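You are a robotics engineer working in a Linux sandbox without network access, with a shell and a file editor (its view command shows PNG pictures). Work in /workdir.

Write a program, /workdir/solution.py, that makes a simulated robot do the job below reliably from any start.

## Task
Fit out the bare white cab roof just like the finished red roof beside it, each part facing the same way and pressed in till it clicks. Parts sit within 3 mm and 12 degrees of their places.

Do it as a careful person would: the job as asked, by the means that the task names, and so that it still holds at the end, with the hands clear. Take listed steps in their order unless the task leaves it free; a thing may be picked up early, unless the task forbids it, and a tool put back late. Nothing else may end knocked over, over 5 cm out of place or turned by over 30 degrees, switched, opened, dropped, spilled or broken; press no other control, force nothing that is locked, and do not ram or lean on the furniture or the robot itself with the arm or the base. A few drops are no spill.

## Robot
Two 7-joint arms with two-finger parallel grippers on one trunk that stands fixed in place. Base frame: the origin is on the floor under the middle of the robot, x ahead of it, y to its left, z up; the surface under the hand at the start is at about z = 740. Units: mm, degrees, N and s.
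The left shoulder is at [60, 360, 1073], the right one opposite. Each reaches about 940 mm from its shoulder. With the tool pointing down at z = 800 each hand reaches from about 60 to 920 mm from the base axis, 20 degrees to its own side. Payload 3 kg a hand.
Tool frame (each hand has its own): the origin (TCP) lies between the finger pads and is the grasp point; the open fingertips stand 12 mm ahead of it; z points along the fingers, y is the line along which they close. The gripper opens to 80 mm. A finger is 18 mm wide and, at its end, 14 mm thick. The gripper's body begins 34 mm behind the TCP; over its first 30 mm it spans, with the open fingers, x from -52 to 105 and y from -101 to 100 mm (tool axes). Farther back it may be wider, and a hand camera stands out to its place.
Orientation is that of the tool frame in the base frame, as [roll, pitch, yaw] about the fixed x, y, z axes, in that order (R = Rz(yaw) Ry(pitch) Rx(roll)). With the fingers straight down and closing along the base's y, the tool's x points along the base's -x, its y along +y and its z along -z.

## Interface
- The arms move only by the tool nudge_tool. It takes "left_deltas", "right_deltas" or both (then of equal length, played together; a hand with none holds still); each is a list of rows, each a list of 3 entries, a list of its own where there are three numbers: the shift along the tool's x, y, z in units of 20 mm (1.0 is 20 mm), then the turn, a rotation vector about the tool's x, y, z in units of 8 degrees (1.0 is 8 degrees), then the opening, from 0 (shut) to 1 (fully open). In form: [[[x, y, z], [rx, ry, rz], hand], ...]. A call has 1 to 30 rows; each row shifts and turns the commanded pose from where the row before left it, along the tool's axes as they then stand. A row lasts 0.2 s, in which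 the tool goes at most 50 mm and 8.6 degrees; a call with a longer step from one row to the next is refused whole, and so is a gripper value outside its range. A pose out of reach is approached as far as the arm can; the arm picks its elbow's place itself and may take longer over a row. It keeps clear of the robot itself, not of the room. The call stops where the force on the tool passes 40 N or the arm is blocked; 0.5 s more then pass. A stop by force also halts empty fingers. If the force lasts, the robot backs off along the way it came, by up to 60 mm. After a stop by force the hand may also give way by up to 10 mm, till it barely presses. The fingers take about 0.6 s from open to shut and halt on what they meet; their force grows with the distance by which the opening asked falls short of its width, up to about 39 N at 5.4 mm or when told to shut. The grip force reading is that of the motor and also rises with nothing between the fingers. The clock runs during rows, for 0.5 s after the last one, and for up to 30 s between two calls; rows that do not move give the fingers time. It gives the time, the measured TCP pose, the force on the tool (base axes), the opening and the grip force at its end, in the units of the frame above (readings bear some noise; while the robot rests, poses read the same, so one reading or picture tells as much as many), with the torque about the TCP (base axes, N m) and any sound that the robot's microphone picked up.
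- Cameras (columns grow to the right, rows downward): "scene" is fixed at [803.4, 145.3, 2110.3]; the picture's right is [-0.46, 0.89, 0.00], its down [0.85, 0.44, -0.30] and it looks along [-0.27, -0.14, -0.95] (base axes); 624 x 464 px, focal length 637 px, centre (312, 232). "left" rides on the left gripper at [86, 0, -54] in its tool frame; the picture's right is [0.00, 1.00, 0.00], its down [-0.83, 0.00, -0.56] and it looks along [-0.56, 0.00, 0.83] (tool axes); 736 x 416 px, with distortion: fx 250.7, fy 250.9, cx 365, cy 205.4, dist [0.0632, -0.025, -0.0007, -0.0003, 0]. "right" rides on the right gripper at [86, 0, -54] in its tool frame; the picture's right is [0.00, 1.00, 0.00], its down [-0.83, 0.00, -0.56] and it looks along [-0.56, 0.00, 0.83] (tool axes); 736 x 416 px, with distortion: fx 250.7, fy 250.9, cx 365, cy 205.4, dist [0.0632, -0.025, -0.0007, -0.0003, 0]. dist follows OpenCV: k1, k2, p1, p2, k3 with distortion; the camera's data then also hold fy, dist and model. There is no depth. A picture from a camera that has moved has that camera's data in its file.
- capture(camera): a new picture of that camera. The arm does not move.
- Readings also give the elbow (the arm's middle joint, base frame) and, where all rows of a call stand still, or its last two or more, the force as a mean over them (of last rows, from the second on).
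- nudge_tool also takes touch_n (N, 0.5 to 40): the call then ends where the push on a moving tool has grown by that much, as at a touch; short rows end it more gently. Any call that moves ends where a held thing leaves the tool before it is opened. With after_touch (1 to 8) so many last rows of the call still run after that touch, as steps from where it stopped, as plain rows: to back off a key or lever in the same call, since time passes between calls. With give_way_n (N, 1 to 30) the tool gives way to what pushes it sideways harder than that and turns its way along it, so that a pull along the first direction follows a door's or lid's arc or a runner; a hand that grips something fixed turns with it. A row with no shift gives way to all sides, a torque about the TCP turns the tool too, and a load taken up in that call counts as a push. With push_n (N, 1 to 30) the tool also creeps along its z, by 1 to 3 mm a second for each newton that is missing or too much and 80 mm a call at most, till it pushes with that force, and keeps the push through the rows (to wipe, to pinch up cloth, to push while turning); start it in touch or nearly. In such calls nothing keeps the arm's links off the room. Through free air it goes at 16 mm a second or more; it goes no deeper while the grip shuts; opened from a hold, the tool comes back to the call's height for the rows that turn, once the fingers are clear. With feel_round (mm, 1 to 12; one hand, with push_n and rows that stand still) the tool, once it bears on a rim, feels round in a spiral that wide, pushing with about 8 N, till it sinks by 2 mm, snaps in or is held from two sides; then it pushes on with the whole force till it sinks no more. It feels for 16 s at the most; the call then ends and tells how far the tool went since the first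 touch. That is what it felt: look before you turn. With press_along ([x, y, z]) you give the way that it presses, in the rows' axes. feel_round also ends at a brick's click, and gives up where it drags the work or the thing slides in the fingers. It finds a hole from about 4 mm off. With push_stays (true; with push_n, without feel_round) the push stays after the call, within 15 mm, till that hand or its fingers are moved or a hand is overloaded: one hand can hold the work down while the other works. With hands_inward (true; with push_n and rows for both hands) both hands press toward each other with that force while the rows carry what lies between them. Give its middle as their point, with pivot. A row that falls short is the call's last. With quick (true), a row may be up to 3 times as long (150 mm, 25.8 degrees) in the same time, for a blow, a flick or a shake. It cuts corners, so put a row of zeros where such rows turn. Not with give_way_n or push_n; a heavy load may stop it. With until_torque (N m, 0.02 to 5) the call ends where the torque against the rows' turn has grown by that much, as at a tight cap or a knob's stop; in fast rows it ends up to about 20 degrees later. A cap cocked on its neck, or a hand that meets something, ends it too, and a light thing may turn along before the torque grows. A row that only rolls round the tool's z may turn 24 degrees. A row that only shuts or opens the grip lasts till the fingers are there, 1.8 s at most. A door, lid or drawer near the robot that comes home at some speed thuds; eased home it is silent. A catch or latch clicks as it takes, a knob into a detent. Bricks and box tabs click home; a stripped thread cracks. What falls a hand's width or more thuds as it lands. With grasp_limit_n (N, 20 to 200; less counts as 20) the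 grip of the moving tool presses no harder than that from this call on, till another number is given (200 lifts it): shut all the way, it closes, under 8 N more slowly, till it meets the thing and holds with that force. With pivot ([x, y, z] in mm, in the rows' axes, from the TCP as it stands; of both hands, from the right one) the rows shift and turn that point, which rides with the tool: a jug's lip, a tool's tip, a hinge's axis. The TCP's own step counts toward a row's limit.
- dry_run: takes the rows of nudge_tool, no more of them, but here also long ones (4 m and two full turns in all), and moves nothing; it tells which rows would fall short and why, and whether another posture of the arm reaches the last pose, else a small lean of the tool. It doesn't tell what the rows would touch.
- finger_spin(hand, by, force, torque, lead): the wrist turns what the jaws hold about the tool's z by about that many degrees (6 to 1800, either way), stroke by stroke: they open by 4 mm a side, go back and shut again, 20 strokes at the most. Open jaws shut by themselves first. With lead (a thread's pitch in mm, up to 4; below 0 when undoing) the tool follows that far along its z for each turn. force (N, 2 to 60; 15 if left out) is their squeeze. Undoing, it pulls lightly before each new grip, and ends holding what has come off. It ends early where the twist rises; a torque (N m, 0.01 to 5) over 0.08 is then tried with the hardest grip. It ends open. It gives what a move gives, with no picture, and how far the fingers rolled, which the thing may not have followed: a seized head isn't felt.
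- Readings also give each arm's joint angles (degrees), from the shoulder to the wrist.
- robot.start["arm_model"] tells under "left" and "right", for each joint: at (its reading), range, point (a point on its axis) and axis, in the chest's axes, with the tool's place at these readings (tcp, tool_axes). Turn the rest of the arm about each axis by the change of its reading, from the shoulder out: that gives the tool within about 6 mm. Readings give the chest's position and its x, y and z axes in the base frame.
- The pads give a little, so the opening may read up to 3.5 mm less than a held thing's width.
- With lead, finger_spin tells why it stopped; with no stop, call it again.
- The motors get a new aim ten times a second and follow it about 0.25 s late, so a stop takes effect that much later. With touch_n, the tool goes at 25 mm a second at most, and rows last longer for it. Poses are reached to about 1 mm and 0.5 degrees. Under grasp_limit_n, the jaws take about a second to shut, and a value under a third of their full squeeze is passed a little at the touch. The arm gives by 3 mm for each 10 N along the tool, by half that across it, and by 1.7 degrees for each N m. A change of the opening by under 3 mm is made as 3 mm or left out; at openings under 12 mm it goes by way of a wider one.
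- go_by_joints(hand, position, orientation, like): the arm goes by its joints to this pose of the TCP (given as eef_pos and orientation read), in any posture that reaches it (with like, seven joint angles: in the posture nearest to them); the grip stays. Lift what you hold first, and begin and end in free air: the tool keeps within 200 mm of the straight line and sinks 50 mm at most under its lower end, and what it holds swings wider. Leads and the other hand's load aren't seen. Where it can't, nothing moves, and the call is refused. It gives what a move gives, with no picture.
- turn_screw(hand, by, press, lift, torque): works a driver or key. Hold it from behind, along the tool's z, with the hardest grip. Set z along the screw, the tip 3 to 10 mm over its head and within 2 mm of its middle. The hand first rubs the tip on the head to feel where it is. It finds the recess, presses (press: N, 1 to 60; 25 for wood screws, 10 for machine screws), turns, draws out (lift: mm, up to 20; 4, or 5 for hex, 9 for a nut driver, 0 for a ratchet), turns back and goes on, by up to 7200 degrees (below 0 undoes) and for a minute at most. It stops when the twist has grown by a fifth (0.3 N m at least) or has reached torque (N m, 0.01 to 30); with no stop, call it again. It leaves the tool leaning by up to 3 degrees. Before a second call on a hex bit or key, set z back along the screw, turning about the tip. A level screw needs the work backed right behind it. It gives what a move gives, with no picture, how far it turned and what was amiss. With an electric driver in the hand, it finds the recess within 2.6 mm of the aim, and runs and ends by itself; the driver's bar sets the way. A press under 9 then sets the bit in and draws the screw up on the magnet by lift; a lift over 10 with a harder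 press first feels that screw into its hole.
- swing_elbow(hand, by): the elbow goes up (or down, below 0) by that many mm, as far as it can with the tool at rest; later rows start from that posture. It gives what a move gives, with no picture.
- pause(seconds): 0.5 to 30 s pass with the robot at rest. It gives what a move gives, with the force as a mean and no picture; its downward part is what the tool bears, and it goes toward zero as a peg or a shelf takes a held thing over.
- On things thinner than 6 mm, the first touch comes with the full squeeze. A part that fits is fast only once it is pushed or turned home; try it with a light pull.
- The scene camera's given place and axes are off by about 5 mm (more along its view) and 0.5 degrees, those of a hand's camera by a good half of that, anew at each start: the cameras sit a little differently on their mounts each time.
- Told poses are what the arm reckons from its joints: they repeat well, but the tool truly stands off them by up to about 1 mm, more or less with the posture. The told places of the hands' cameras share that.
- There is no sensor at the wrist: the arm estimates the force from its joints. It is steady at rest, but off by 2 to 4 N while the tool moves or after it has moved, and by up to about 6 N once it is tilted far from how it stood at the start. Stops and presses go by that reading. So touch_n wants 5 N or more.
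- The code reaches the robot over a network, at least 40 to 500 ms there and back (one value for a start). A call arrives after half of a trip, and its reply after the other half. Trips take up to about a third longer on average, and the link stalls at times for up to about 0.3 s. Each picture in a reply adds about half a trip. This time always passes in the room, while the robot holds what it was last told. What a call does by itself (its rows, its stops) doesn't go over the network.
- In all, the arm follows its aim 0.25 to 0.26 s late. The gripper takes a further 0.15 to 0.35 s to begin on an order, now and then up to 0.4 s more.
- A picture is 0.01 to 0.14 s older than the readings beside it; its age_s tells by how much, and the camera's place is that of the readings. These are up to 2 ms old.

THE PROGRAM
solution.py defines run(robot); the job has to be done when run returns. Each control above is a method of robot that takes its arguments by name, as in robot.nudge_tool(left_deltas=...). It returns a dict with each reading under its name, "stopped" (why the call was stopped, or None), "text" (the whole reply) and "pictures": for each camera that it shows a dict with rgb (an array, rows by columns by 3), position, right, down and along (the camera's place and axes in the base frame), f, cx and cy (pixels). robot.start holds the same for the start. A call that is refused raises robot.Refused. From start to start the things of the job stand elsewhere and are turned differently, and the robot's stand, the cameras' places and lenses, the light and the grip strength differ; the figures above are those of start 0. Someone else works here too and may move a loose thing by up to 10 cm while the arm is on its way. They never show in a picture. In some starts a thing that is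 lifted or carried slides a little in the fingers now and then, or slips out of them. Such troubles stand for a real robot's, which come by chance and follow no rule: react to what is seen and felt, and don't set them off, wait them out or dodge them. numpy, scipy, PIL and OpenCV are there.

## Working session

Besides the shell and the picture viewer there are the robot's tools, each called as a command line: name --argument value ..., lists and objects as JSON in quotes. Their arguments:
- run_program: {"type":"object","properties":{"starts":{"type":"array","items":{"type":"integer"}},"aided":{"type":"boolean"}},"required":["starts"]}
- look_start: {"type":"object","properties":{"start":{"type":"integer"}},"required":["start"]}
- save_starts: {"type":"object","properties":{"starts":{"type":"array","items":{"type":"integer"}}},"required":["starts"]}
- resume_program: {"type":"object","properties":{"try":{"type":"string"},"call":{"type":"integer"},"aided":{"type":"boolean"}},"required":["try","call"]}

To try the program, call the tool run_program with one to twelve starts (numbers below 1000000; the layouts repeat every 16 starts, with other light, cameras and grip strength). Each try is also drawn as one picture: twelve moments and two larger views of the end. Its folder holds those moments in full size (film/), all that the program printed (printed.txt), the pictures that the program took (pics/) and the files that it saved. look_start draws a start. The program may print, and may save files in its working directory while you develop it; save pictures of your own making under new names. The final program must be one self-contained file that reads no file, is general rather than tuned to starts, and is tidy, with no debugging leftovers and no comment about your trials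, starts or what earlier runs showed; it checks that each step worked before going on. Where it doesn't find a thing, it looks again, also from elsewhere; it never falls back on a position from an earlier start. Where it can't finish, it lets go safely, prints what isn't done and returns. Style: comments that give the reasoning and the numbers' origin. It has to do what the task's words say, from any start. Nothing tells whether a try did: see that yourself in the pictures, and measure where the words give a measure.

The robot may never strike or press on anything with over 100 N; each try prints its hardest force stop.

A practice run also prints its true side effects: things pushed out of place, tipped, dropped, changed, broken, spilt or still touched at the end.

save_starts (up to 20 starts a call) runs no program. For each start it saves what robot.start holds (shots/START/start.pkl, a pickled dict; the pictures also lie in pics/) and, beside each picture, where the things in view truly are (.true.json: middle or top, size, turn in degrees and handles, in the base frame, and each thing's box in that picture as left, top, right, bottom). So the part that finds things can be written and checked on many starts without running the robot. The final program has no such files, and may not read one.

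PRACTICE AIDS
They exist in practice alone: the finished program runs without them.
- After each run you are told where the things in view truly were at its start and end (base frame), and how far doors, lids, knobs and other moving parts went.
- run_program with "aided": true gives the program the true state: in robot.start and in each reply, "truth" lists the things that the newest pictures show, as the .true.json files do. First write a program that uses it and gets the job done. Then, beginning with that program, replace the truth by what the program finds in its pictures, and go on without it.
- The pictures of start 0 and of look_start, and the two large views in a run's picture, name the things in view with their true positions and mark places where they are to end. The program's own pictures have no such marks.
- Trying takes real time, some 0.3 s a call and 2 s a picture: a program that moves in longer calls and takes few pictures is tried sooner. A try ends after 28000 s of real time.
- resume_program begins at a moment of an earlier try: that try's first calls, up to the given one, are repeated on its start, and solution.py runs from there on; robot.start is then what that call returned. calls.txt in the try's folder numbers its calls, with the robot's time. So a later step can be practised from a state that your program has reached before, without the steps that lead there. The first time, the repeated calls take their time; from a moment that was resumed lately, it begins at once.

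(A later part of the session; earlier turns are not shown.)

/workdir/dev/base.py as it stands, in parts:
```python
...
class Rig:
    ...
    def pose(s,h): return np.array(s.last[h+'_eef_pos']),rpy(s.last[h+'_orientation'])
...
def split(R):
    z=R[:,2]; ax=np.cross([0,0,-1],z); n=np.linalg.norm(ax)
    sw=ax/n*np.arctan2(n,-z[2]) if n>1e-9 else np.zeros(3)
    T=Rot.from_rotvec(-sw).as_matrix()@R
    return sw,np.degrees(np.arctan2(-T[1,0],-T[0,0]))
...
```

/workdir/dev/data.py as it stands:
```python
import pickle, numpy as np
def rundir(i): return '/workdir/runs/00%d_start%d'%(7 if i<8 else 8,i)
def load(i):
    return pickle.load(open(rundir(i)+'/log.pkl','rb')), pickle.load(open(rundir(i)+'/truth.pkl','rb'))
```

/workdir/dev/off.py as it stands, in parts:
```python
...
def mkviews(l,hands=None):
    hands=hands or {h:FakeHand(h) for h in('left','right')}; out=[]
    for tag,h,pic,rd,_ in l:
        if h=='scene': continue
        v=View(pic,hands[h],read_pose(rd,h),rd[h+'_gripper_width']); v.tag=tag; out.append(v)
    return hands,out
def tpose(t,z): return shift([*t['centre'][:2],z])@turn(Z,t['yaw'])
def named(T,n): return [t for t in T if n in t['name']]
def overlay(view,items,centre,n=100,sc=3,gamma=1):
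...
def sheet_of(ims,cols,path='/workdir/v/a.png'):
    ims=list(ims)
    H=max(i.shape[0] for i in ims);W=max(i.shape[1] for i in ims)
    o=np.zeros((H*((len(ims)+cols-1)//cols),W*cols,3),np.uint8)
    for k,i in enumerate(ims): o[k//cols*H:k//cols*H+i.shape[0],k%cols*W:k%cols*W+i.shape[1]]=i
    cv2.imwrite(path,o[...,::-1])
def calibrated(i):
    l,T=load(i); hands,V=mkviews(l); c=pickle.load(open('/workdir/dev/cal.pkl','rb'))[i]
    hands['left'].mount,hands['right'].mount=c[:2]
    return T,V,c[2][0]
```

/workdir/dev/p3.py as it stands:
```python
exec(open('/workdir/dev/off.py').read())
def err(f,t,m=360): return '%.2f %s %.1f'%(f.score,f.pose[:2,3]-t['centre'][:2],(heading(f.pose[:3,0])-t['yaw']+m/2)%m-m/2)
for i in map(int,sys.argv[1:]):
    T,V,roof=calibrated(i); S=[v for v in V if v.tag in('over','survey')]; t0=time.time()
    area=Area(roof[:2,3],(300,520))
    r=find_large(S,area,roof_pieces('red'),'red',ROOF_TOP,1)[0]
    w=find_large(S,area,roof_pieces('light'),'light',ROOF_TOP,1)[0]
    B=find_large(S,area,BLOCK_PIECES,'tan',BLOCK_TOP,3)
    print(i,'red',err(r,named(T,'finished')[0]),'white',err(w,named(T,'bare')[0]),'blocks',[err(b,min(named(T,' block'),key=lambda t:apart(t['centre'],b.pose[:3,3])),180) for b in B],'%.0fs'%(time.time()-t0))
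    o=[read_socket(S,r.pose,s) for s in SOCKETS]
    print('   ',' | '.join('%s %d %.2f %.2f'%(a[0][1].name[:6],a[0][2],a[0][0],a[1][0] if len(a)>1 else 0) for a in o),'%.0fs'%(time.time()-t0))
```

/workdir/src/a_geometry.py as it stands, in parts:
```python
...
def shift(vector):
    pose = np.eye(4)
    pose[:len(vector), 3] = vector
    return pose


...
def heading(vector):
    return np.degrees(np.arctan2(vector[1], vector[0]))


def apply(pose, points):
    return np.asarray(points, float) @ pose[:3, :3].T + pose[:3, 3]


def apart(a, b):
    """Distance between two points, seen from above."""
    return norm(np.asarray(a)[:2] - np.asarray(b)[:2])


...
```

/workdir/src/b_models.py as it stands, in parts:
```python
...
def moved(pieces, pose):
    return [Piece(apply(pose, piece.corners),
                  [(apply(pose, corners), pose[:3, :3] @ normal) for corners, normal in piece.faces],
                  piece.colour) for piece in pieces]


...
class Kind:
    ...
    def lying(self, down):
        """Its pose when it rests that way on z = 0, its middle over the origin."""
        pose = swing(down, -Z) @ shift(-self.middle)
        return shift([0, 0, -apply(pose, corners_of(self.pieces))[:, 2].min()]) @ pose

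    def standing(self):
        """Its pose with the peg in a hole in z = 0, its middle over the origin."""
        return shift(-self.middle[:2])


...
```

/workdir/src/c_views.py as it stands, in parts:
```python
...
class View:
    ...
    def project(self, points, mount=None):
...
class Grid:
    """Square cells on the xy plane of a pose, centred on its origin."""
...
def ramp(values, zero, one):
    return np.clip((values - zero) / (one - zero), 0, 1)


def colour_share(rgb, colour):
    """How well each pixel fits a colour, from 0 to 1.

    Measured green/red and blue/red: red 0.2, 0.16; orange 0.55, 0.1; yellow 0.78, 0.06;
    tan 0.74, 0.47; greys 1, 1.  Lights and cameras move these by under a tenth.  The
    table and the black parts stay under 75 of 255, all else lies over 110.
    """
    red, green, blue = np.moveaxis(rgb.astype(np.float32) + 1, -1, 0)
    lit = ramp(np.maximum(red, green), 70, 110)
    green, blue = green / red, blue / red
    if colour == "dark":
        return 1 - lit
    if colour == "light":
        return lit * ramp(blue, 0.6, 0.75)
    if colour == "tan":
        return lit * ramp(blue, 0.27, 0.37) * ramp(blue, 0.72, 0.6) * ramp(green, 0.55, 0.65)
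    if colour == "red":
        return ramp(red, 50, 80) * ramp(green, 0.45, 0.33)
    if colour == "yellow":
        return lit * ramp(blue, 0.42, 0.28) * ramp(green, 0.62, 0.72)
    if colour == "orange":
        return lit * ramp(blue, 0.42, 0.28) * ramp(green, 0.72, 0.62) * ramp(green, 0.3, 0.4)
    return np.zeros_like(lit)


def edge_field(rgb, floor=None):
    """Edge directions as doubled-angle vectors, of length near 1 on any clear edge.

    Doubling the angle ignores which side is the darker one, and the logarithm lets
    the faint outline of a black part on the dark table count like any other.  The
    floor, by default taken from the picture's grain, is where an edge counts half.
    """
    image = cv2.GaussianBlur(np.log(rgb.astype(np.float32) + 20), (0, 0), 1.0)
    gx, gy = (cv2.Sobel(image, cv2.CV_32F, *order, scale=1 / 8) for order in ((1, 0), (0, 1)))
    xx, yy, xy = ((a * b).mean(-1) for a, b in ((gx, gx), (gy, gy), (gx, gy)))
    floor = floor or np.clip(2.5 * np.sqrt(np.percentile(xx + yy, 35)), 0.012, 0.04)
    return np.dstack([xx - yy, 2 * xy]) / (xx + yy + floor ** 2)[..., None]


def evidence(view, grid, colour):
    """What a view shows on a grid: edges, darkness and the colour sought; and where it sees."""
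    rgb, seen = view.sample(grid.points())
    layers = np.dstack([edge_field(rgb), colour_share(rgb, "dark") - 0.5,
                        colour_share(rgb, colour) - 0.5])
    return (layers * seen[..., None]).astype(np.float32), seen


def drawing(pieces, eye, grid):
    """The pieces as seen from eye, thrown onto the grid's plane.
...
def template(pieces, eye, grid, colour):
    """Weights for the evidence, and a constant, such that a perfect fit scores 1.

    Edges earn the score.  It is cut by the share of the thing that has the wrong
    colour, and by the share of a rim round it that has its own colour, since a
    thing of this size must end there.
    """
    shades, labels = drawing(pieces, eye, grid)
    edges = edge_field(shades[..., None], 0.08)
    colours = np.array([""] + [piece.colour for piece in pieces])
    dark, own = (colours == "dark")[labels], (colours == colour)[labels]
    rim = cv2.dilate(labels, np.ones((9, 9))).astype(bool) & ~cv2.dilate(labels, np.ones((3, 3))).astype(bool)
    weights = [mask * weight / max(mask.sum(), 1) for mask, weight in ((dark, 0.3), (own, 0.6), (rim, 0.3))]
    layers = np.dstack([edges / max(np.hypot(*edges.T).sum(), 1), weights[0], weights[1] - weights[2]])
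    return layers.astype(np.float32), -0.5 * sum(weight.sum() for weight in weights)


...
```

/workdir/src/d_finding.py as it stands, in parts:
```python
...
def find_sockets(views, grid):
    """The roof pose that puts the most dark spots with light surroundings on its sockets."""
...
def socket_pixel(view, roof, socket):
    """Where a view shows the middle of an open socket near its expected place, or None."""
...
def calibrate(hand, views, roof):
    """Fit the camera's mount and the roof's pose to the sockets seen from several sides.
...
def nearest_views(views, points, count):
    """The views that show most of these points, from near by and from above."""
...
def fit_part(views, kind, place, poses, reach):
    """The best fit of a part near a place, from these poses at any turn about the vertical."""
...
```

```bash
cd /workdir && python3 - <<'EOF'
s=open('src/c_views.py').read()
s=s.replace("edge_field(shades[..., None], 0.08)","edge_field(shades, 0.08)").replace("((a * b).mean(-1) for","(np.atleast_3d(a * b).mean(-1) for")
open('src/c_views.py','w').write(s)
EOF
cat > dev/par.sh <<'EOF'
export OMP_NUM_THREADS=1 OPENBLAS_NUM_THREADS=1 OPENCV_FOR_THREADS_NUM=1; (python3 $1 0 1 2 3 4 5 6 7 > /tmp/a.txt &  python3 $1 8 9 10 11 12 13 14 15 > /tmp/b.txt; wait); cat /tmp/a.txt /tmp/b.txt
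EOF
bash dev/par.sh dev/p3.py
```

```text
0 red 0.37 [-1.03 -1.92] -0.3 white 0.54 [-0.43  1.38] 0.0 blocks ['0.71 [0.44 0.88] 0.7', '0.64 [-0.19  0.91] 0.4', '-0.01 [-178.31 -180.95] -89.9'] 8s
    black  0 0.43 0.30 | black  0 0.56 0.21 | black  0 0.51 0.19 | black  0 0.38 0.30 | long h 0 0.33 0.05 | short  0 0.49 0.03 | cooler 0 0.50 0.00 | beacon 0 0.55 -0.01 | aerial 0 0.46 -0.52 | beacon 0 0.50 0.04 10s
1 red 0.19 [ 2.85 -1.33] -0.3 white 0.47 [-1.94 -2.91] -0.4 blocks ['0.60 [ 0.76 -1.88] -1.0', '0.57 [ 0.72 -1.68] 0.2', '-0.02 [-184.72 -296.26] 83.9'] 11s
    black  0 0.23 0.14 | black  0 0.30 0.16 | black  0 0.33 0.17 | black  0 0.18 0.12 | long h 0 -0.06 -0.07 | short  0 -0.03 -0.13 | cooler 0 0.23 0.00 | beacon 0 0.25 -0.09 | aerial 0 0.24 -0.50 | beacon 0 0.13 -0.06 13s
2 red 0.26 [-0.69 -0.38] -0.2 white 0.66 [-0.22 -0.81] -0.0 blocks ['0.71 [-0.06  0.16] -0.1', '0.69 [1.   0.38] -0.2', '-0.04 [ 288.93 -109.11] -7.8'] 10s
    black  0 0.42 0.37 | black  0 0.53 0.33 | black  0 0.63 0.23 | black  0 0.41 0.36 | long h 0 0.39 0.06 | short  0 0.40 0.03 | cooler 0 0.52 0.00 | beacon 0 0.68 0.07 | aerial 0 0.48 -0.40 | beacon 0 0.58 0.00 12s
3 red 0.28 [ 2.53 -0.72] -1.0 white 0.36 [-4.28 -1.5 ] -0.5 blocks ['0.55 [-0.42 -0.78] -1.1', '0.52 [ 0.3  -0.81] -1.0', '0.01 [-186.18 -312.23] -86.1'] 8s
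    black  0 0.24 0.12 | black  0 0.39 0.20 | black  0 0.29 0.15 | black  0 0.15 0.07 | long h 0 -0.05 -0.06 | short  0 -0.03 -0.09 | cooler 0 0.21 0.00 | beacon 0 0.24 -0.01 | aerial 0 0.24 -0.49 | beacon 0 0.17 0.01 10s
4 red 0.24 [-0.61 -0.18] 0.1 white 0.49 [1.06 0.63] -0.1 blocks ['0.64 [1.13 0.13] 0.1', '0.62 [ 0.93 -1.64] -0.4', '-0.15 [ 232.5  -113.38] -6.9'] 10s
    black  0 0.40 0.33 | black  0 0.57 0.31 | black  0 0.52 0.27 | black  0 0.36 0.26 | long h 0 0.34 0.02 | short  0 0.37 -0.07 | cooler 0 0.44 0.00 | beacon 0 0.57 -0.00 | aerial 0 0.44 -0.44 | beacon 0 0.49 -0.03 11s
5 red 0.19 [-2.25  1.12] 0.8 white 0.47 [ 3.84 -0.55] 0.6 blocks ['0.62 [0.68 0.57] 0.4', '0.60 [ 1.75 -1.34] -0.6', '-0.02 [211.65 -95.8 ] 84.5'] 10s
    black  0 0.26 0.19 | black  0 0.44 0.26 | black  0 0.40 0.27 | black  0 0.24 0.21 | long h 0 0.23 -0.11 | short  0 0.27 -0.10 | cooler 0 0.48 0.00 | beacon 0 0.36 0.02 | aerial 0 0.31 -0.48 | beacon 0 0.24 -0.02 13s
6 red 0.21 [-0.97 -0.16] 0.3 white 0.55 [-0.33  0.48] 0.0 blocks ['0.79 [0.22 0.77] -0.3', '0.70 [ 0.17 -0.11] 0.3', '0.08 [-244.72 -195.2 ] -89.5'] 12s
    black  0 0.38 0.34 | black  0 0.60 0.27 | black  0 0.59 0.28 | black  0 0.40 0.27 | long h 0 0.29 0.02 | short  0 0.34 -0.06 | cooler 0 0.36 0.00 | beacon 0 0.60 -0.03 | aerial 0 0.36 -0.45 | beacon 0 0.51 0.01 14s
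7 red 0.06 [ 0.66 -1.11] 0.1 white 0.56 [-2.08  0.12] 0.1 blocks ['0.60 [-0.45 -0.03] 0.9', '0.59 [-0.77  0.14] -0.0', '-0.00 [208.95 -63.74] -6.6'] 11s
    black  0 0.44 0.38 | black  0 0.63 0.29 | black  0 0.62 0.32 | black  0 0.43 0.30 | long h 0 0.34 0.04 | short  0 0.34 0.03 | cooler 0 0.44 0.00 | beacon 0 0.58 0.02 | aerial 0 0.45 -0.45 | beacon 0 0.52 -0.03 13s
8 red 0.11 [-0.95 -0.87] 0.3 white 0.51 [ 0.27 -0.5 ] 0.1 blocks ['0.61 [0.84 0.25] 0.2', '0.59 [0.99 0.2 ] -0.2', '0.05 [-189.28 -293.78] -90.0'] 9s
    black  0 0.28 0.26 | black  0 0.52 0.26 | black  0 0.56 0.28 | black  0 0.31 0.23 | long h 0 0.35 0.01 | short  0 0.39 0.01 | cooler 0 0.33 0.00 | beacon 0 0.55 -0.04 | aerial 0 0.38 -0.38 | beacon 0 0.48 0.05 11s
9 red 0.20 [ 0.29 -1.42] -0.7 white 0.62 [-0.24 -1.07] -0.1 blocks ['0.64 [ 1.64 -0.35] 0.4', '0.64 [ 0.48 -1.26] -0.4', '-0.01 [215.33 -16.45] -11.9'] 9s
    black  0 0.42 0.41 | black  0 0.60 0.26 | black  0 0.61 0.28 | black  0 0.40 0.38 | long h 0 0.39 0.04 | short  0 0.50 0.01 | cooler 0 0.43 0.00 | beacon 0 0.64 0.04 | aerial 0 0.49 -0.37 | beacon 0 0.61 0.02 11s
10 red 0.25 [-1.13  0.32] 0.2 white 0.54 [ 0.65 -0.69] 0.2 blocks ['0.67 [ 1.29 -0.66] -1.0', '0.64 [ 1.01 -0.04] 0.0', '-0.02 [-174.26 -200.33] -88.5'] 9s
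    black  0 0.37 0.29 | black  0 0.56 0.27 | black  0 0.55 0.26 | black  0 0.37 0.26 | long h 0 0.20 0.02 | short  0 0.30 0.04 | cooler 0 0.41 0.00 | beacon 0 0.53 0.01 | aerial 0 0.41 -0.44 | beacon 0 0.44 0.03 11s
11 red 0.11 [-1.4  -0.86] 0.7 white 0.54 [ 0.48 -2.07] 0.8 blocks ['0.64 [-0.68 -0.37] 0.1', '0.60 [-0.17  0.39] -0.3', '0.02 [-189.82 -335.14] -89.9'] 9s
    black  0 0.29 0.20 | black  0 0.51 0.22 | black  0 0.52 0.23 | black  0 0.36 0.27 | long h 0 0.30 0.01 | short  0 0.29 -0.02 | cooler 0 0.45 0.00 | beacon 0 0.52 0.01 | aerial 0 0.45 -0.49 | beacon 0 0.49 -0.10 11s
12 red 0.21 [ 0.64 -0.31] -0.1 white 0.44 [-1.95  0.54] 0.2 blocks ['0.58 [-0.84  0.47] -0.0', '0.56 [0.57 1.64] 0.4', '-0.01 [-227.67 -308.23] -77.4'] 11s
    black  0 0.40 0.34 | black  0 0.59 0.24 | black  0 0.51 0.26 | black  0 0.37 0.29 | long h 0 0.10 -0.03 | short  0 0.20 -0.10 | cooler 0 0.34 0.00 | beacon 0 0.48 -0.04 | aerial 0 0.32 -0.46 | beacon 0 0.30 -0.02 13s
13 red 0.21 [ 0.12 -0.97] -0.2 white 0.56 [-1.8  -0.63] 0.1 blocks ['0.74 [-0.55 -1.33] -0.3', '0.72 [-1.13 -0.24] -0.2', '0.01 [242.01 -91.09] -4.3'] 10s
    black  0 0.45 0.40 | black  0 0.61 0.33 | black  0 0.61 0.33 | black  0 0.43 0.31 | long h 0 0.40 0.03 | short  0 0.40 -0.02 | cooler 0 0.52 0.00 | beacon 0 0.63 -0.02 | aerial 0 0.47 -0.37 | beacon 0 0.58 0.03 12s
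14 red 0.18 [-2.07  0.19] 0.3 white 0.53 [1.35 1.99] 0.5 blocks ['0.70 [0.81 1.  ] 0.7', '0.65 [0.54 0.07] 0.2', '-0.03 [-214.16 -152.51] -87.6'] 12s
    black  0 0.31 0.24 | black  0 0.41 0.21 | black  0 0.45 0.25 | black  0 0.35 0.28 | long h 0 0.25 0.02 | short  0 0.23 0.02 | cooler 0 0.43 0.00 | beacon 0 0.50 0.01 | aerial 0 0.38 -0.42 | beacon 0 0.38 -0.04 14s
15 red 0.10 [-0.08 -0.18] -0.5 white 0.44 [-1.2   0.24] -0.0 blocks ['0.63 [-0.53 -1.48] 0.1', '0.62 [-0.27  0.45] -0.3', '0.01 [-201.73 -170.45] 82.4'] 12s
    black  0 0.40 0.36 | black  0 0.57 0.30 | black  0 0.47 0.26 | black  0 0.41 0.30 | long h 0 0.36 0.03 | short  0 0.43 0.05 | cooler 0 0.58 0.00 | beacon 0 0.62 0.05 | aerial 0 0.44 -0.40 | beacon 0 0.61 0.07 14s
```

```bash
cd /workdir && cat > dev/p4.py <<'EOF'
exec(open('/workdir/dev/off.py').read())
for i in(1,3,5,6):
    T,V,roof=calibrated(i); R=pickle.load(open('dev/cal.pkl','rb'))[i][2]
    for v in V:
        if v.tag not in('over','survey','cal'): continue
        r=R[v.hand.name=='right']
        d=[p-v.project(apply(r,s[0])) for s in SOCKETS if (p:=socket_pixel(v,r,s)) is not None]
        if d: print(i,v.tag,v.hand.name,len(d),np.mean(d,0),np.std(d,0),v.eye.round(),v.lens['age_s'])
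T,V,roof=calibrated(6); r=tpose(named(T,'finished')[0],780)
vs=nearest_views([v for v in V if v.tag=='survey'],apply(r,[[-51,-34,10]]),4); ims=[]
for v in vs:
    ims.append(overlay(v,[],apply(r,[-30,-34,10]),100,3))
for v in vs:
    ims.append(overlay(v,[(KINDS[0].pieces,r@shift([-51,-34.5]))],apply(r,[-30,-34,10]),100,3))
for k in range(len(vs)): ims.append(np.dstack([colour_share(ims[k],c)*255 for c in('yellow','orange','light')]).astype(np.uint8))
sheet_of(ims,len(vs))
EOF
python3 dev/p4.py
```

```text
1 over left 10 [-2.47 -1.5 ] [0.35 0.33] [ 491.  234. 1095.] 0.02
1 over right 10 [-0.75  0.23] [0.18 0.17] [ 490. -230. 1091.] 0.044
1 survey left 8 [-2.78 -0.76] [0.32 0.66] [501. 174. 986.] 0.026
1 survey right 6 [0.19 1.01] [0.34 0.22] [ 501. -220.  981.] 0.044
1 survey left 10 [-4.36 -2.58] [0.75 0.79] [501. 304. 985.] 0.049
1 survey right 10 [-1.25  0.13] [0.55 0.23] [501. -90. 982.] 0.033
1 survey left 2 [-5.55 -4.26] [0.22 0.47] [501. 434. 986.] 0.039
1 survey right 5 [-1.13  0.68] [0.3  0.11] [501.  40. 981.] 0.056
1 survey left 1 [-2.16 -7.99] [0. 0.] [640. 433. 986.] 0.038
1 survey right 6 [-0.03  0.24] [0.15 0.09] [641.  39. 981.] 0.036
1 survey left 5 [ 0.1  -5.01] [0.55 0.79] [640. 303. 986.] 0.035
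1 survey right 6 [0.51 0.53] [0.31 0.15] [640. -91. 982.] 0.032
1 survey left 6 [ 2.07 -1.81] [0.19 0.29] [640. 174. 986.] 0.047
1 survey right 2 [0.46 1.02] [0.07 0.19] [ 640. -221.  982.] 0.031
1 cal left 10 [-0.04 -0.05] [0.2  0.12] [560.  83. 970.] 0.047
1 cal left 9 [ 0.03 -0.06] [0.21 0.24] [613. 129. 970.] 0.02
1 cal left 8 [-0.04  0.02] [0.3  0.32] [657.  76. 970.] 0.032
1 cal left 9 [0.03 0.06] [0.15 0.12] [613. 190. 936.] 0.021
1 cal right 10 [ 0.01 -0.01] [0.17 0.15] [560.  80. 966.] 0.045
1 cal right 9 [-0.05 -0.03] [0.25 0.16] [609.  31. 967.] 0.057
1 cal right 8 [-0.01 -0.02] [0.24 0.28] [659.  80. 966.] 0.036
1 cal right 9 [0.02 0.05] [0.19 0.15] [610. -29. 932.] 0.048
3 over left 10 [-1.73 -5.52] [0.62 0.69] [ 490.  231. 1094.] 0.019
3 over right 10 [0.24 2.41] [0.18 0.2 ] [ 490. -229. 1097.] 0.016
3 survey left 8 [-3.15 -2.22] [0.44 0.58] [349.  78. 984.] 0.027
3 survey right 6 [-2.73  3.81] [0.38 0.33] [ 348. -312.  987.] 0.048
3 survey left 10 [-4.8 -4.1] [1.03 0.96] [348. 208. 984.] 0.016
3 survey right 10 [-2.07  2.12] [0.45 0.21] [ 348. -182.  987.] 0.043
3 survey left 2 [-6.28 -5.2 ] [0.45 0.45] [349. 338. 984.] 0.041
3 survey right 6 [-1.78  0.98] [0.33 0.15] [348. -52. 987.] 0.029
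3 survey left 1 [ -3.66 -10.11] [0. 0.] [488. 339. 984.] 0.04
3 survey right 6 [1.59 1.22] [0.29 0.32] [486. -52. 987.] 0.047
3 survey left 4 [ 0.75 -7.26] [0.59 0.75] [488. 208. 984.] 0.025
3 survey right 6 [0.89 3.24] [0.33 0.26] [ 486. -182.  987.] 0.023
3 survey left 6 [ 3.   -2.55] [0.39 0.28] [488.  78. 984.] 0.034
3 survey right 3 [0.46 5.01] [0.56 0.29] [ 487. -312.  987.] 0.021
3 cal left 10 [0.04 0.24] [0.15 0.35] [408. -12. 969.] 0.04
3 cal left 8 [-0.2  -0.03] [0.13 0.16] [459.  37. 969.] 0.022
3 cal left 8 [ 0.18 -0.09] [0.22 0.26] [507. -14. 968.] 0.047
3 cal left 10 [ 0.01 -0.06] [0.28 0.16] [459.  98. 933.] 0.021
3 cal right 10 [-0.02  0.  ] [0.24 0.14] [407. -12. 971.] 0.028
3 cal right 8 [-0.13  0.  ] [0.24 0.22] [458. -63. 972.] 0.022
3 cal right 8 [-0.01 -0.07] [0.24 0.42] [507. -14. 972.] 0.02
3 cal right 10 [0.1  0.02] [0.13 0.18] [ 457. -124.  937.] 0.045
5 over left 10 [0.38 1.63] [0.15 0.15] [ 490.  228. 1088.] 0.075
5 over right 10 [-2.94  4.21] [0.42 0.36] [ 492. -228. 1090.] 0.07
5 survey left 9 [2.18 0.73] [0.29 0.24] [411. 168. 978.] 0.081
5 survey right 5 [-5.22  5.08] [0.1  0.58] [ 414. -217.  981.] 0.076
5 survey left 9 [4.12 2.74] [0.41 0.3 ] [411. 298. 978.] 0.094
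5 survey right 10 [-2.84  2.16] [0.87 0.36] [413. -87. 981.] 0.086
5 survey left 2 [4.24 5.23] [0.09 0.32] [411. 428. 978.] 0.08
5 survey right 6 [-2.28  0.71] [0.42 0.27] [413.  43. 980.] 0.088
5 survey right 4 [1.78 1.33] [0.28 0.24] [553.  42. 982.] 0.082
5 survey left 3 [0.43 4.62] [0.25 0.13] [551. 298. 978.] 0.07
5 survey right 4 [0.55 4.74] [0.43 0.28] [553. -87. 982.] 0.085
5 survey left 4 [-1.19  1.79] [0.19 0.27] [551. 168. 979.] 0.076
5 survey right 1 [-1.5   7.02] [0. 0.] [ 552. -218.  981.] 0.071
5 cal left 10 [-0.06 -0.09] [0.22 0.21] [471.  77. 963.] 0.076
5 cal left 8 [-0.26  0.05] [0.36 0.32] [519. 129. 964.] 0.093
5 cal left 8 [-0.13  0.1 ] [0.16 0.23] [571.  81. 964.] 0.08
5 cal left 9 [0.33 0.02] [0.16 0.18] [519. 189. 928.] 0.074
5 cal right 10 [-0.04  0.07] [0.19 0.28] [473.  82. 966.] 0.086
5 cal right 8 [0.22 0.  ] [0.16 0.23] [519.  32. 966.] 0.079
5 cal right 8 [-0.09 -0.05] [0.18 0.14] [569.  77. 966.] 0.096
5 cal right 9 [-0.06 -0.02] [0.24 0.18] [519. -28. 931.] 0.076
6 over left 10 [0.2  0.19] [0.15 0.07] [ 493.  230. 1090.] 0.035
6 over right 10 [ 1.12 -0.29] [0.19 0.24] [ 489. -228. 1095.] 0.042
6 survey left 8 [ 0.22 -0.27] [0.06 0.11] [430. 133. 979.] 0.04
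6 survey right 6 [0.63 0.34] [0.17 0.21] [ 427. -254.  985.] 0.037
6 survey left 10 [ 0.43 -0.08] [0.2  0.11] [430. 264. 980.] 0.042
6 survey right 10 [0.53 0.39] [0.25 0.32] [ 427. -123.  985.] 0.032
6 survey left 2 [0.95 0.33] [0.04 0.04] [430. 394. 979.] 0.027
6 survey right 6 [-0.08  0.57] [0.06 0.35] [427.   6. 985.] 0.041
6 survey right 6 [-0.2   0.64] [0.19 0.05] [566.   6. 985.] 0.046
6 survey left 4 [0.61 1.89] [0.35 0.14] [571. 263. 980.] 0.027
6 survey right 6 [ 1.63 -0.29] [0.45 0.21] [ 566. -124.  984.] 0.037
6 survey left 6 [-0.37  0.5 ] [0.07 0.17] [571. 133. 981.] 0.026
6 survey right 3 [ 2.05 -0.62] [0.14 0.24] [ 565. -254.  985.] 0.036
6 cal left 10 [0. 0.] [0.16 0.12] [490.  43. 965.] 0.031
6 cal left 8 [-0.1   0.04] [0.18 0.2 ] [537.  92. 964.] 0.042
6 cal left 8 [-0.01  0.01] [0.13 0.14] [585.  45. 964.] 0.023
6 cal left 10 [ 0.07 -0.04] [0.11 0.12] [537. 151. 930.] 0.03
6 cal right 10 [0.02 0.01] [0.2  0.19] [486.  46. 969.] 0.021
6 cal right 8 [ 0.07 -0.01] [0.15 0.17] [536.  -7. 970.] 0.045
6 cal right 8 [-0.    0.02] [0.21 0.2 ] [589.  42. 970.] 0.025
6 cal right 9 [-0.07 -0.01] [0.23 0.22] [536. -69. 933.] 0.019
```

View /workdir/v/a.png

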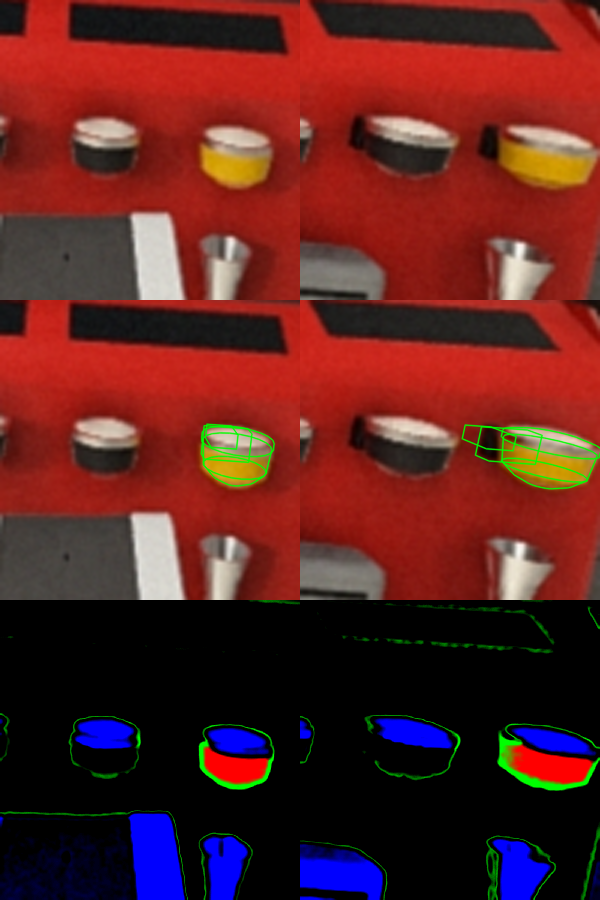

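```bash
cd /workdir && cat > dev/p1.py <<'EOF'
exec(open('/workdir/dev/off.py').read())
cal={}
for i in range(16):
    l,T=load(i); hands,V=mkviews(l); t=named(T,'bare cab')[0]; t0=time.time()
    f=find_sockets([v for v in V if v.tag=='over'],Grid(shift([520,0,ROOF_TOP]),(300,500),2.))
    s='%d'%i
    R=[]
    for h in hands:
        vs=[v for v in V if v.tag in('cal','over','survey') and v.hand is hands[h]]
        r=calibrate(hands[h],vs,f.pose); R.append(r)
        e=[np.abs(np.mean(d,0)).max() for v in vs if (d:=[p-v.project(apply(r,s_[0])) for s_ in SOCKETS if (p:=socket_pixel(v,r,s_)) is not None])]
        s+=' | None' if r is None else ' | %s %.1f m%s e%.2f %.2f'%(r[:3,3]-[*t['centre'][:2],780],(heading(r[:3,0])-t['yaw']+180)%360-180,hands[h].mount[:3,3]-CAMERA_MOUNT[:3,3],np.median(e),max(e))
    print(s); cal[i]=(hands['left'].mount,hands['right'].mount,R)
pickle.dump(cal,open('/workdir/dev/cal.pkl','wb'))
EOF
python3 dev/p1.py
```

```text
0 | [ 0.08 -0.02  0.09] -0.4 m[ 1.27  1.37 -0.66] e0.19 1.00 | [ 0.18  0.39 -0.43] -0.4 m[ 1.71 -4.36  0.  ] e0.22 0.58
1 | [-0.02 -0.44  0.27] 0.3 m[-0.02  1.71 -5.37] e0.20 0.38 | [ 0.33 -0.43  0.68] 0.3 m[ 0.45  0.04 -0.67] e0.23 1.12
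2 | [-0.66 -0.06  0.29] 0.0 m[-1.13 -0.29 -0.2 ] e0.21 1.04 | [-0.06 -0.52  0.1 ] -0.1 m[-1.   -0.25  3.51] e0.33 0.95
3 | [ 0.55 -0.38  0.1 ] 0.2 m[ 1.21 -1.54 -3.9 ] e0.37 1.13 | [-0.6  -0.07  0.78] -0.0 m[ 2.65  0.11 -6.21] e0.17 0.40
4 | [0.36 0.14 0.25] -0.4 m[-1.93  0.68  5.27] e0.20 1.09 | [ 0.4  -0.07 -0.08] -0.5 m[-2.49  0.33  0.23] e0.26 0.48
5 | [-0.07 -0.52 -0.64] 0.2 m[ 0.01 -0.95  1.68] e0.32 0.51 | [ 0.17 -0.2   0.8 ] 0.2 m[-1.64  1.03 -1.33] e0.25 0.69
6 | [-0.27 -0.45  0.01] -0.2 m[-2.49 -0.27 -0.86] e0.18 1.07 | [-0.3  -0.07 -0.34] -0.1 m[ 3.27  2.7  -2.84] e0.15 0.72
7 | [-0.69 -0.72 -0.43] 0.0 m[ 0.5  -1.45  0.47] e0.25 1.25 | [-1.14  0.15 -0.12] 0.1 m[0.12 0.89 0.1 ] e0.30 0.90
8 | [-1.08 -1.27  0.44] -0.2 m[-2.3  -2.2   1.24] e0.20 0.57 | [-0.76 -0.14  0.52] -0.0 m[-0.34 -2.24 -3.59] e0.27 0.80
9 | [-1.03 -1.41  1.59] -0.1 m[ 1.37 -4.04 -2.09] e0.28 0.65 | [ 0.03 -0.79  0.28] -0.1 m[ 0.23  0.22 -1.68] e0.18 0.79
10 | [-0.54 -0.39  0.53] -0.0 m[-0.3  -0.02 -3.77] e0.23 0.74 | [-0.45 -0.36 -0.24] -0.1 m[-1.24 -0.92  0.51] e0.31 0.79
11 | [ 0.1  -0.31 -0.13] 0.3 m[-1.54 -4.22 -0.8 ] e0.21 0.51 | [-0.2  -0.4  -0.93] 0.3 m[ 0.46  1.7  -0.13] e0.26 1.49
12 | [-0.17  0.92  0.05] 0.3 m[-1.54 -0.73  0.83] e0.19 0.87 | [-0.51  1.07  0.74] 0.3 m[-4.35 -2.09  0.09] e0.30 1.18
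13 | [-0.75 -1.03  0.3 ] 0.1 m[-0.73  1.82 -0.41] e0.10 0.24 | [-0.18  0.08 -0.54] 0.2 m[-0.66  2.73  4.15] e0.18 0.60
14 | [-0.15 -0.34  0.42] -0.1 m[-2.39 -1.07 -3.57] e0.29 0.65 | [0.1  0.22 0.08] -0.1 m[-1.48  0.21 -0.42] e0.22 0.44
15 | [-0.27 -0.26 -0.6 ] -0.0 m[-1.03  1.48  2.5 ] e0.18 0.36 | [-0.38 -1.06 -0.27] -0.2 m[-1.2   1.6  -2.81] e0.29 0.75
```

```bash
cd /workdir && python3 - <<'EOF'
s=open('src/c_views.py').read()
s=s.replace("for mask, weight in ((dark, 0.3), (own, 0.6), (rim, 0.3))]","for mask, weight in shares]").replace("    weights = [mask * weight","    shares = ((dark, 0.3), (own, 0.6), (rim, 0.3)) if colour else ((dark, 0.9), (own, 0), (rim, 0))\n    weights = [mask * weight")
s=s.replace("ramp(blue, 0.42, 0.28) * ramp(green, 0.62, 0.72)","ramp(blue, 0.42, 0.28) * ramp(green, 0.56, 0.68)").replace("ramp(green, 0.72, 0.62)","ramp(green, 0.78, 0.66)")
open('src/c_views.py','w').write(s)
EOF
bash dev/par.sh dev/p3.py | cut -c1-220 | awk 'NR<=16'
cat > dev/p5.py <<'EOF'
exec(open('/workdir/dev/off.py').read())
K={k.name:k for k in KINDS}
out=[]
for i in map(int,sys.argv[1:]):
    T,V,roof=calibrated(i); t0=time.time(); s=''
    for tag in sorted({v.tag for v in V if v.tag.startswith('close')}):
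        vs=[v for v in V if v.tag==tag]; x,y=map(int,tag.split()[-2:]); t=min(T,key=lambda t:apart(t['centre'],(x,y)))
        ks=[k for k in KINDS if k.name.split()[-1] in tag]
        fits=[]
        for k in ks:
            if t['centre'][2]>760: f=fit_part(vs,k,np.array([x+3,y-4,BLOCK_TOP]),[k.standing()],10)
            else: f=fit_part(vs,k,np.array([x+3,y-4,TABLE]),[k.lying(d) for d in k.rests],10)
            fits.append((f,k))
        fits.sort(key=lambda a:-a[0].score); f,k=fits[0]
        e=apply(f.pose,k.middle)-t['centre']; dy=(heading(f.pose[:3,0])-t['yaw']+90)%180-90
        if 'lamp' in tag: dy=(heading(f.pose[:3,0])-t['yaw']+180)%360-180
        s+=' | %s %.2f %.2f e%.1f y%.0f'%(k.name[:2],f.score,fits[1][0].score if len(fits)>1 else 0,norm(e[:2]),dy if ('lamp' in tag or 'cool' in tag) else 0)
        out.append((i,k.name,f,tag))
    print(i,s,'%.0fs'%(time.time()-t0))
pickle.dump([(i,n,tuple(f),t) for i,n,f,t in out],open('/tmp/fit%s.pkl'%sys.argv[1],'wb'))
EOF
bash dev/par.sh dev/p5.py
```

```text
0 red 0.38 [-0.63 -1.79] -0.5 white 0.55 [-0.23  0.32] -0.3 blocks ['0.71 [0.17 0.28] 0.3', '0.68 [-0.2   0.21] 0.1', '-0.01 [-179.01 -180.39] 89.3'] 9s
    yellow 0 0.33 0.01 | black  0 0.41 -0.13 | black  0 0.38 -0.11 | yellow 0 0.39 0.07 | long h 0 0.34 0.04 | short  0 0.43 -0.04 | cooler 0 0.48 0.00 | beacon 0 0.53 -0.42 | aerial 0 0.37 -0.53 | beacon 0 0.47 -0.33 11
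1 red 0.24 [-0.21  0.28] 0.3 white 0.50 [-0.55 -0.25] 0.4 blocks ['0.72 [ 0.67 -1.2 ] 0.4', '0.68 [ 0.65 -0.16] -0.1', '-0.10 [247.72 -99.97] -9.6'] 12s
    yellow 0 0.38 0.08 | black  0 0.45 0.00 | black  0 0.45 -0.01 | yellow 0 0.32 0.02 | long h 0 0.23 -0.04 | short  0 0.32 -0.13 | cooler 0 0.34 0.00 | beacon 0 0.60 -0.47 | aerial 0 0.29 -0.42 | beacon 0 0.51 -0.50 14
2 red 0.28 [-0.46  0.16] -0.3 white 0.64 [-0.37 -0.71] -0.1 blocks ['0.73 [1.02 0.7 ] -0.2', '0.71 [-0.21 -0.1 ] -0.2', '0.01 [ 288.32 -117.39] -9.1'] 12s
    yellow 0 0.38 0.10 | black  0 0.48 0.05 | black  0 0.49 0.05 | yellow 0 0.38 0.05 | long h 0 0.40 0.04 | short  0 0.35 -0.14 | cooler 0 0.50 0.00 | beacon 0 0.67 -0.28 | aerial 0 0.41 -0.40 | beacon 0 0.55 -0.43 14s
3 red 0.25 [-0.   -0.21] 0.3 white 0.58 [-0.62  0.55] -0.0 blocks ['0.72 [ 0.73 -0.65] -0.1', '0.71 [0.81 0.4 ] 0.2', '-0.02 [-184.25 -189.98] -85.8'] 9s
    yellow 0 0.33 0.07 | black  0 0.41 0.01 | black  0 0.41 -0.01 | yellow 0 0.27 0.08 | long h 0 0.25 -0.03 | short  0 0.36 -0.10 | cooler 0 0.39 0.00 | beacon 0 0.56 -0.44 | aerial 0 0.17 -0.46 | beacon 0 0.47 -0.44 11
4 red 0.27 [-0.19 -0.16] -0.3 white 0.50 [ 0.07 -0.23] -0.4 blocks ['0.69 [0.48 0.17] -0.0', '0.65 [ 0.22 -0.82] 0.0', '-0.02 [-200.15 -313.26] 88.4'] 9s
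    yellow 0 0.40 0.07 | black  0 0.49 0.02 | black  0 0.46 -0.01 | yellow 0 0.34 0.02 | long h 0 0.36 0.03 | short  0 0.37 -0.06 | cooler 0 0.45 0.00 | beacon 0 0.63 -0.50 | aerial 0 0.38 -0.44 | beacon 0 0.46 -0.43 11s
5 red 0.23 [0.08 0.56] 0.2 white 0.49 [ 1.97 -0.05] 0.4 blocks ['0.77 [0.24 0.86] 0.0', '0.71 [ 0.17 -0.  ] 0.4', '0.02 [212.77 -84.09] 86.2'] 10s
    yellow 0 0.38 0.09 | black  0 0.42 -0.00 | black  0 0.40 0.01 | yellow 0 0.31 0.05 | long h 0 0.31 -0.06 | short  0 0.36 -0.09 | cooler 0 0.51 0.00 | beacon 0 0.54 -0.49 | aerial 0 0.20 -0.44 | beacon 0 0.44 -0.45 12
6 red 0.22 [-0.5  -0.15] 0.1 white 0.57 [-0.4  -0.15] -0.1 blocks ['0.78 [0.45 0.41] -0.3', '0.72 [ 0.19 -0.67] 0.2', '0.08 [-244.67 -195.17] -89.6'] 9s
    yellow 0 0.40 0.10 | black  0 0.52 0.01 | black  0 0.52 0.02 | yellow 0 0.34 0.05 | long h 0 0.30 0.02 | short  0 0.35 -0.11 | cooler 0 0.37 0.00 | beacon 0 0.62 -0.46 | aerial 0 0.27 -0.44 | beacon 0 0.50 -0.40 11s
7 red 0.09 [-0.03 -0.74] 0.1 white 0.58 [-1.16 -0.02] 0.1 blocks ['0.64 [-0.2  0.3] 0.1', '0.64 [-0.42  0.09] 0.5', '-0.00 [208.63 -62.73] -7.6'] 9s
    yellow 0 0.43 0.02 | black  0 0.46 0.00 | black  0 0.51 -0.01 | yellow 0 0.35 -0.03 | long h 0 0.37 -0.00 | short  0 0.37 -0.07 | cooler 0 0.44 0.00 | beacon 0 0.61 -0.33 | aerial 0 0.40 -0.44 | beacon 0 0.56 -0.52 1
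0  | ae 0.28 0.00 e0.2 y0 | be 0.68 0.00 e0.8 y0 | be 0.48 0.00 e0.6 y0 | lo 0.31 0.07 e0.4 y0 | co 0.47 0.00 e0.4 y0 | sh 0.36 0.01 e0.2 y0 | bl 0.24 -0.33 e0.8 y1 | ye 0.48 0.12 e1.3 y5 | bl 0.27 -0.29 e0.7 y-12 | ye 0.49 0.12 e1.5 y2 11s
1  | ae 0.32 0.00 e0.6 y0 | be 0.54 0.00 e0.5 y0 | be 0.58 0.00 e0.7 y0 | lo 0.48 0.13 e0.7 y0 | co 0.63 0.00 e0.5 y1 | sh 0.41 0.06 e0.2 y0 | ye 0.59 0.16 e1.1 y1 | bl 0.22 -0.34 e1.1 y-3 | ye 0.43 0.10 e2.0 y23 | bl 0.33 -0.22 e1.2 y1 10s
2  | ae 0.32 0.00 e1.2 y0 | be 0.52 0.00 e1.0 y0 | be 0.56 0.00 e0.8 y0 | lo 0.30 0.11 e1.0 y0 | co 0.52 0.00 e0.7 y-0 | sh 0.42 0.02 e0.7 y0 | bl 0.29 -0.26 e0.3 y0 | ye 0.46 0.19 e0.6 y1 | ye 0.55 0.13 e1.0 y-0 | bl 0.40 -0.19 e0.4 y1 10s
3  | ae 0.27 0.00 e0.5 y0 | be 0.50 0.00 e0.9 y0 | be 0.53 0.00 e0.5 y0 | lo 0.37 0.11 e1.0 y0 | co 0.53 0.00 e0.9 y-0 | sh 0.44 0.06 e0.2 y0 | ye 0.56 0.07 e0.9 y-2 | bl 0.28 -0.30 e0.7 y3 | bl 0.37 -0.21 e0.6 y-1 | ye 0.46 0.08 e0.9 y-1 11s
4  | ae 0.24 0.00 e0.9 y0 | be 0.50 0.00 e0.1 y0 | be 0.55 0.00 e0.1 y0 | lo 0.35 0.10 e0.3 y0 | co 0.46 0.00 e1.3 y0 | sh 0.41 0.02 e0.8 y0 | ye 0.46 0.10 e0.7 y-1 | bl 0.25 -0.33 e1.2 y0 | bl 0.31 -0.24 e0.4 y-3 | ye 0.48 0.11 e0.9 y0 11s
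5  | ae 0.27 0.00 e0.1 y0 | be 0.46 0.00 e1.0 y0 | be 0.46 0.00 e0.3 y0 | lo 0.44 0.15 e1.0 y0 | co 0.58 0.00 e0.8 y-0 | sh 0.45 0.01 e0.6 y0 | ye 0.44 0.12 e0.4 y1 | ye 0.43 0.17 e0.7 y-0 | bl 0.28 -0.29 e0.6 y0 | bl 0.28 -0.30 e1.0 y0 10s
6  | ae 0.33 0.00 e0.7 y0 | be 0.44 0.00 e0.7 y0 | be 0.39 0.00 e0.3 y0 | lo 0.36 0.11 e0.1 y0 | co 0.55 0.00 e0.9 y-0 | sh 0.45 0.06 e0.6 y0 | bl 0.25 -0.32 e1.3 y-1 | bl 0.33 -0.25 e0.4 y1 | ye 0.53 0.11 e0.7 y1 | ye 0.48 0.11 e0.9 y0 10s
7  | ae 0.33 0.00 e0.3 y0 | be 0.55 0.00 e0.3 y0 | be 0.50 0.00 e1.0 y0 | lo 0.38 0.10 e0.9 y0 | co 0.50 0.00 e0.2 y0 | sh 0.42 0.02 e0.4 y0 | bl 0.30 -0.27 e0.3 y2 | bl 0.34 -0.23 e0.9 y1 | ye 0.53 0.14 e0.4 y-1 | ye 0.40 0.19 e0.8 y2 10s
8  | ae 0.30 0.00 e0.5 y0 | be 0.49 0.00 e0.9 y0 | be 0.19 0.00 e1.6 y0 | lo 0.31 0.07 e0.4 y0 | co 0.50 0.00 e0.8 y0 | sh 0.40 0.06 e0.9 y0 | bl 0.26 -0.33 e0.4 y3 | bl 0.44 -0.15 e1.6 y-1 | ye 0.42 0.09 e1.8 y-2 | ye 0.54 0.12 e0.4 y1 10s
9  | ae 0.34 0.00 e0.2 y0 | be 0.53 0.00 e1.2 y0 | be 0.47 0.00 e0.9 y0 | lo 0.46 0.14 e0.5 y0 | co 0.59 0.00 e0.8 y0 | sh 0.39 0.04 e1.2 y0 | ye 0.47 0.08 e1.6 y-1 | bl 0.23 -0.29 e4.7 y24 | bl 0.36 -0.23 e1.0 y0 | ye 0.39 0.09 e2.0 y0 10s
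10  | ae 0.30 0.00 e0.4 y0 | be 0.57 0.00 e0.4 y0 | be 0.49 0.00 e1.1 y0 | lo 0.42 0.10 e0.6 y0 | co 0.54 0.00 e0.6 y-0 | sh 0.35 0.03 e0.5 y0 | ye 0.56 0.14 e0.8 y0 | bl 0.27 -0.32 e0.3 y-3 | ye 0.47 0.09 e1.2 y-1 | bl 0.36 -0.21 e0.8 y-3 10s
11  | ae 0.29 0.00 e0.3 y0 | be 0.48 0.00 e0.7 y0 | be 0.48 0.00 e0.5 y0 | lo -0.04 -0.21 e0.9 y0 | co 0.61 0.00 e0.6 y-0 | sh 0.50 0.11 e0.4 y0 | bl 0.39 -0.18 e0.2 y2 | bl 0.35 -0.21 e0.9 y-1 | ye 0.57 0.16 e0.6 y0 | ye 0.46 0.14 e1.1 y-1 11s
12  | ae 0.30 0.00 e1.8 y0 | be 0.56 0.00 e1.1 y0 | be 0.56 0.00 e0.8 y0 | lo 0.38 0.09 e1.5 y0 | co 0.61 0.00 e1.2 y0 | sh 0.29 -0.05 e0.5 y0 | ye 0.51 0.13 e0.6 y3 | bl 0.34 -0.23 e1.2 y0 | bl 0.32 -0.26 e0.8 y1 | ye 0.56 0.15 e0.4 y-1 10s
13  | ae 0.29 0.00 e0.3 y0 | be 0.52 0.00 e0.1 y0 | be 0.59 0.00 e0.9 y0 | lo 0.41 0.15 e0.4 y0 | co 0.54 0.00 e0.6 y-0 | sh 0.47 0.05 e0.4 y0 | bl 0.32 -0.27 e0.5 y1 | ye 0.50 0.11 e1.1 y0 | bl 0.35 -0.22 e1.1 y1 | ye 0.52 0.10 e0.7 y-1 10s
14  | ae 0.28 0.00 e0.6 y0 | be 0.50 0.00 e0.1 y0 | be 0.55 0.00 e0.7 y0 | lo 0.47 0.10 e0.3 y0 | co 0.63 0.00 e0.8 y-0 | sh 0.31 0.05 e1.1 y0 | bl 0.36 -0.21 e0.5 y-1 | bl 0.43 -0.15 e0.8 y1 | ye 0.46 0.16 e1.1 y-1 | ye 0.51 0.11 e1.0 y3 10s
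15  | ae 0.33 0.00 e0.6 y0 | be 0.46 0.00 e0.3 y0 | be 0.56 0.00 e0.6 y0 | lo 0.44 0.11 e0.9 y0 | co 0.60 0.00 e0.8 y-0 | sh 0.39 0.02 e0.3 y0 | bl 0.25 -0.28 e12.5 y105 | bl 0.33 -0.26 e0.2 y-1 | ye 0.55 0.15 e0.1 y1 | ye 0.51 0.13 e0.7 y2 10s
```

```bash
cd /workdir && cat > dev/p6.py <<'EOF'
exec(open('/workdir/dev/off.py').read())
K={k.name:k for k in KINDS}
F=pickle.load(open('/tmp/fit0.pkl','rb'))+pickle.load(open('/tmp/fit8.pkl','rb')); ims=[]
for i,n,(sc,pose),tag in F:
    if 'lamp' not in n and not(i==8 and sc<.25): continue
    T=load(i)[1]; x,y=map(int,tag.split()[-2:]); t=min(T,key=lambda t:apart(t['centre'],(x,y)))
    dy=(heading(pose[:3,0])-t['yaw']+180)%360-180
    if abs(dy)<8: continue
    T,V,roof=calibrated(i); k=K[n]
    for v in V:
        if v.tag!=tag: continue
        ims.append(overlay(v,[(k.pieces,pose)],t['centre'],80,2.5,.6))
        g=Grid(shift([x,y,747]),25,.5); e,seen=evidence(v,g,None)
        ims.append(cv2.resize(np.dstack([np.hypot(e[...,0],e[...,1])*255]*3).astype(np.uint8),(200,200)))
        w,_=template(moved(k.pieces,pose),v.eye,g,None); m=np.hypot(w[...,0],w[...,1]); sh,_=drawing(moved(k.pieces,pose),v.eye,g)
        ims.append(cv2.resize(np.dstack([m/m.max()*255,sh,sh]).astype(np.uint8),(200,200)))
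sheet_of(ims,6)
EOF
python3 dev/p6.py
```

```text
(no output)
```

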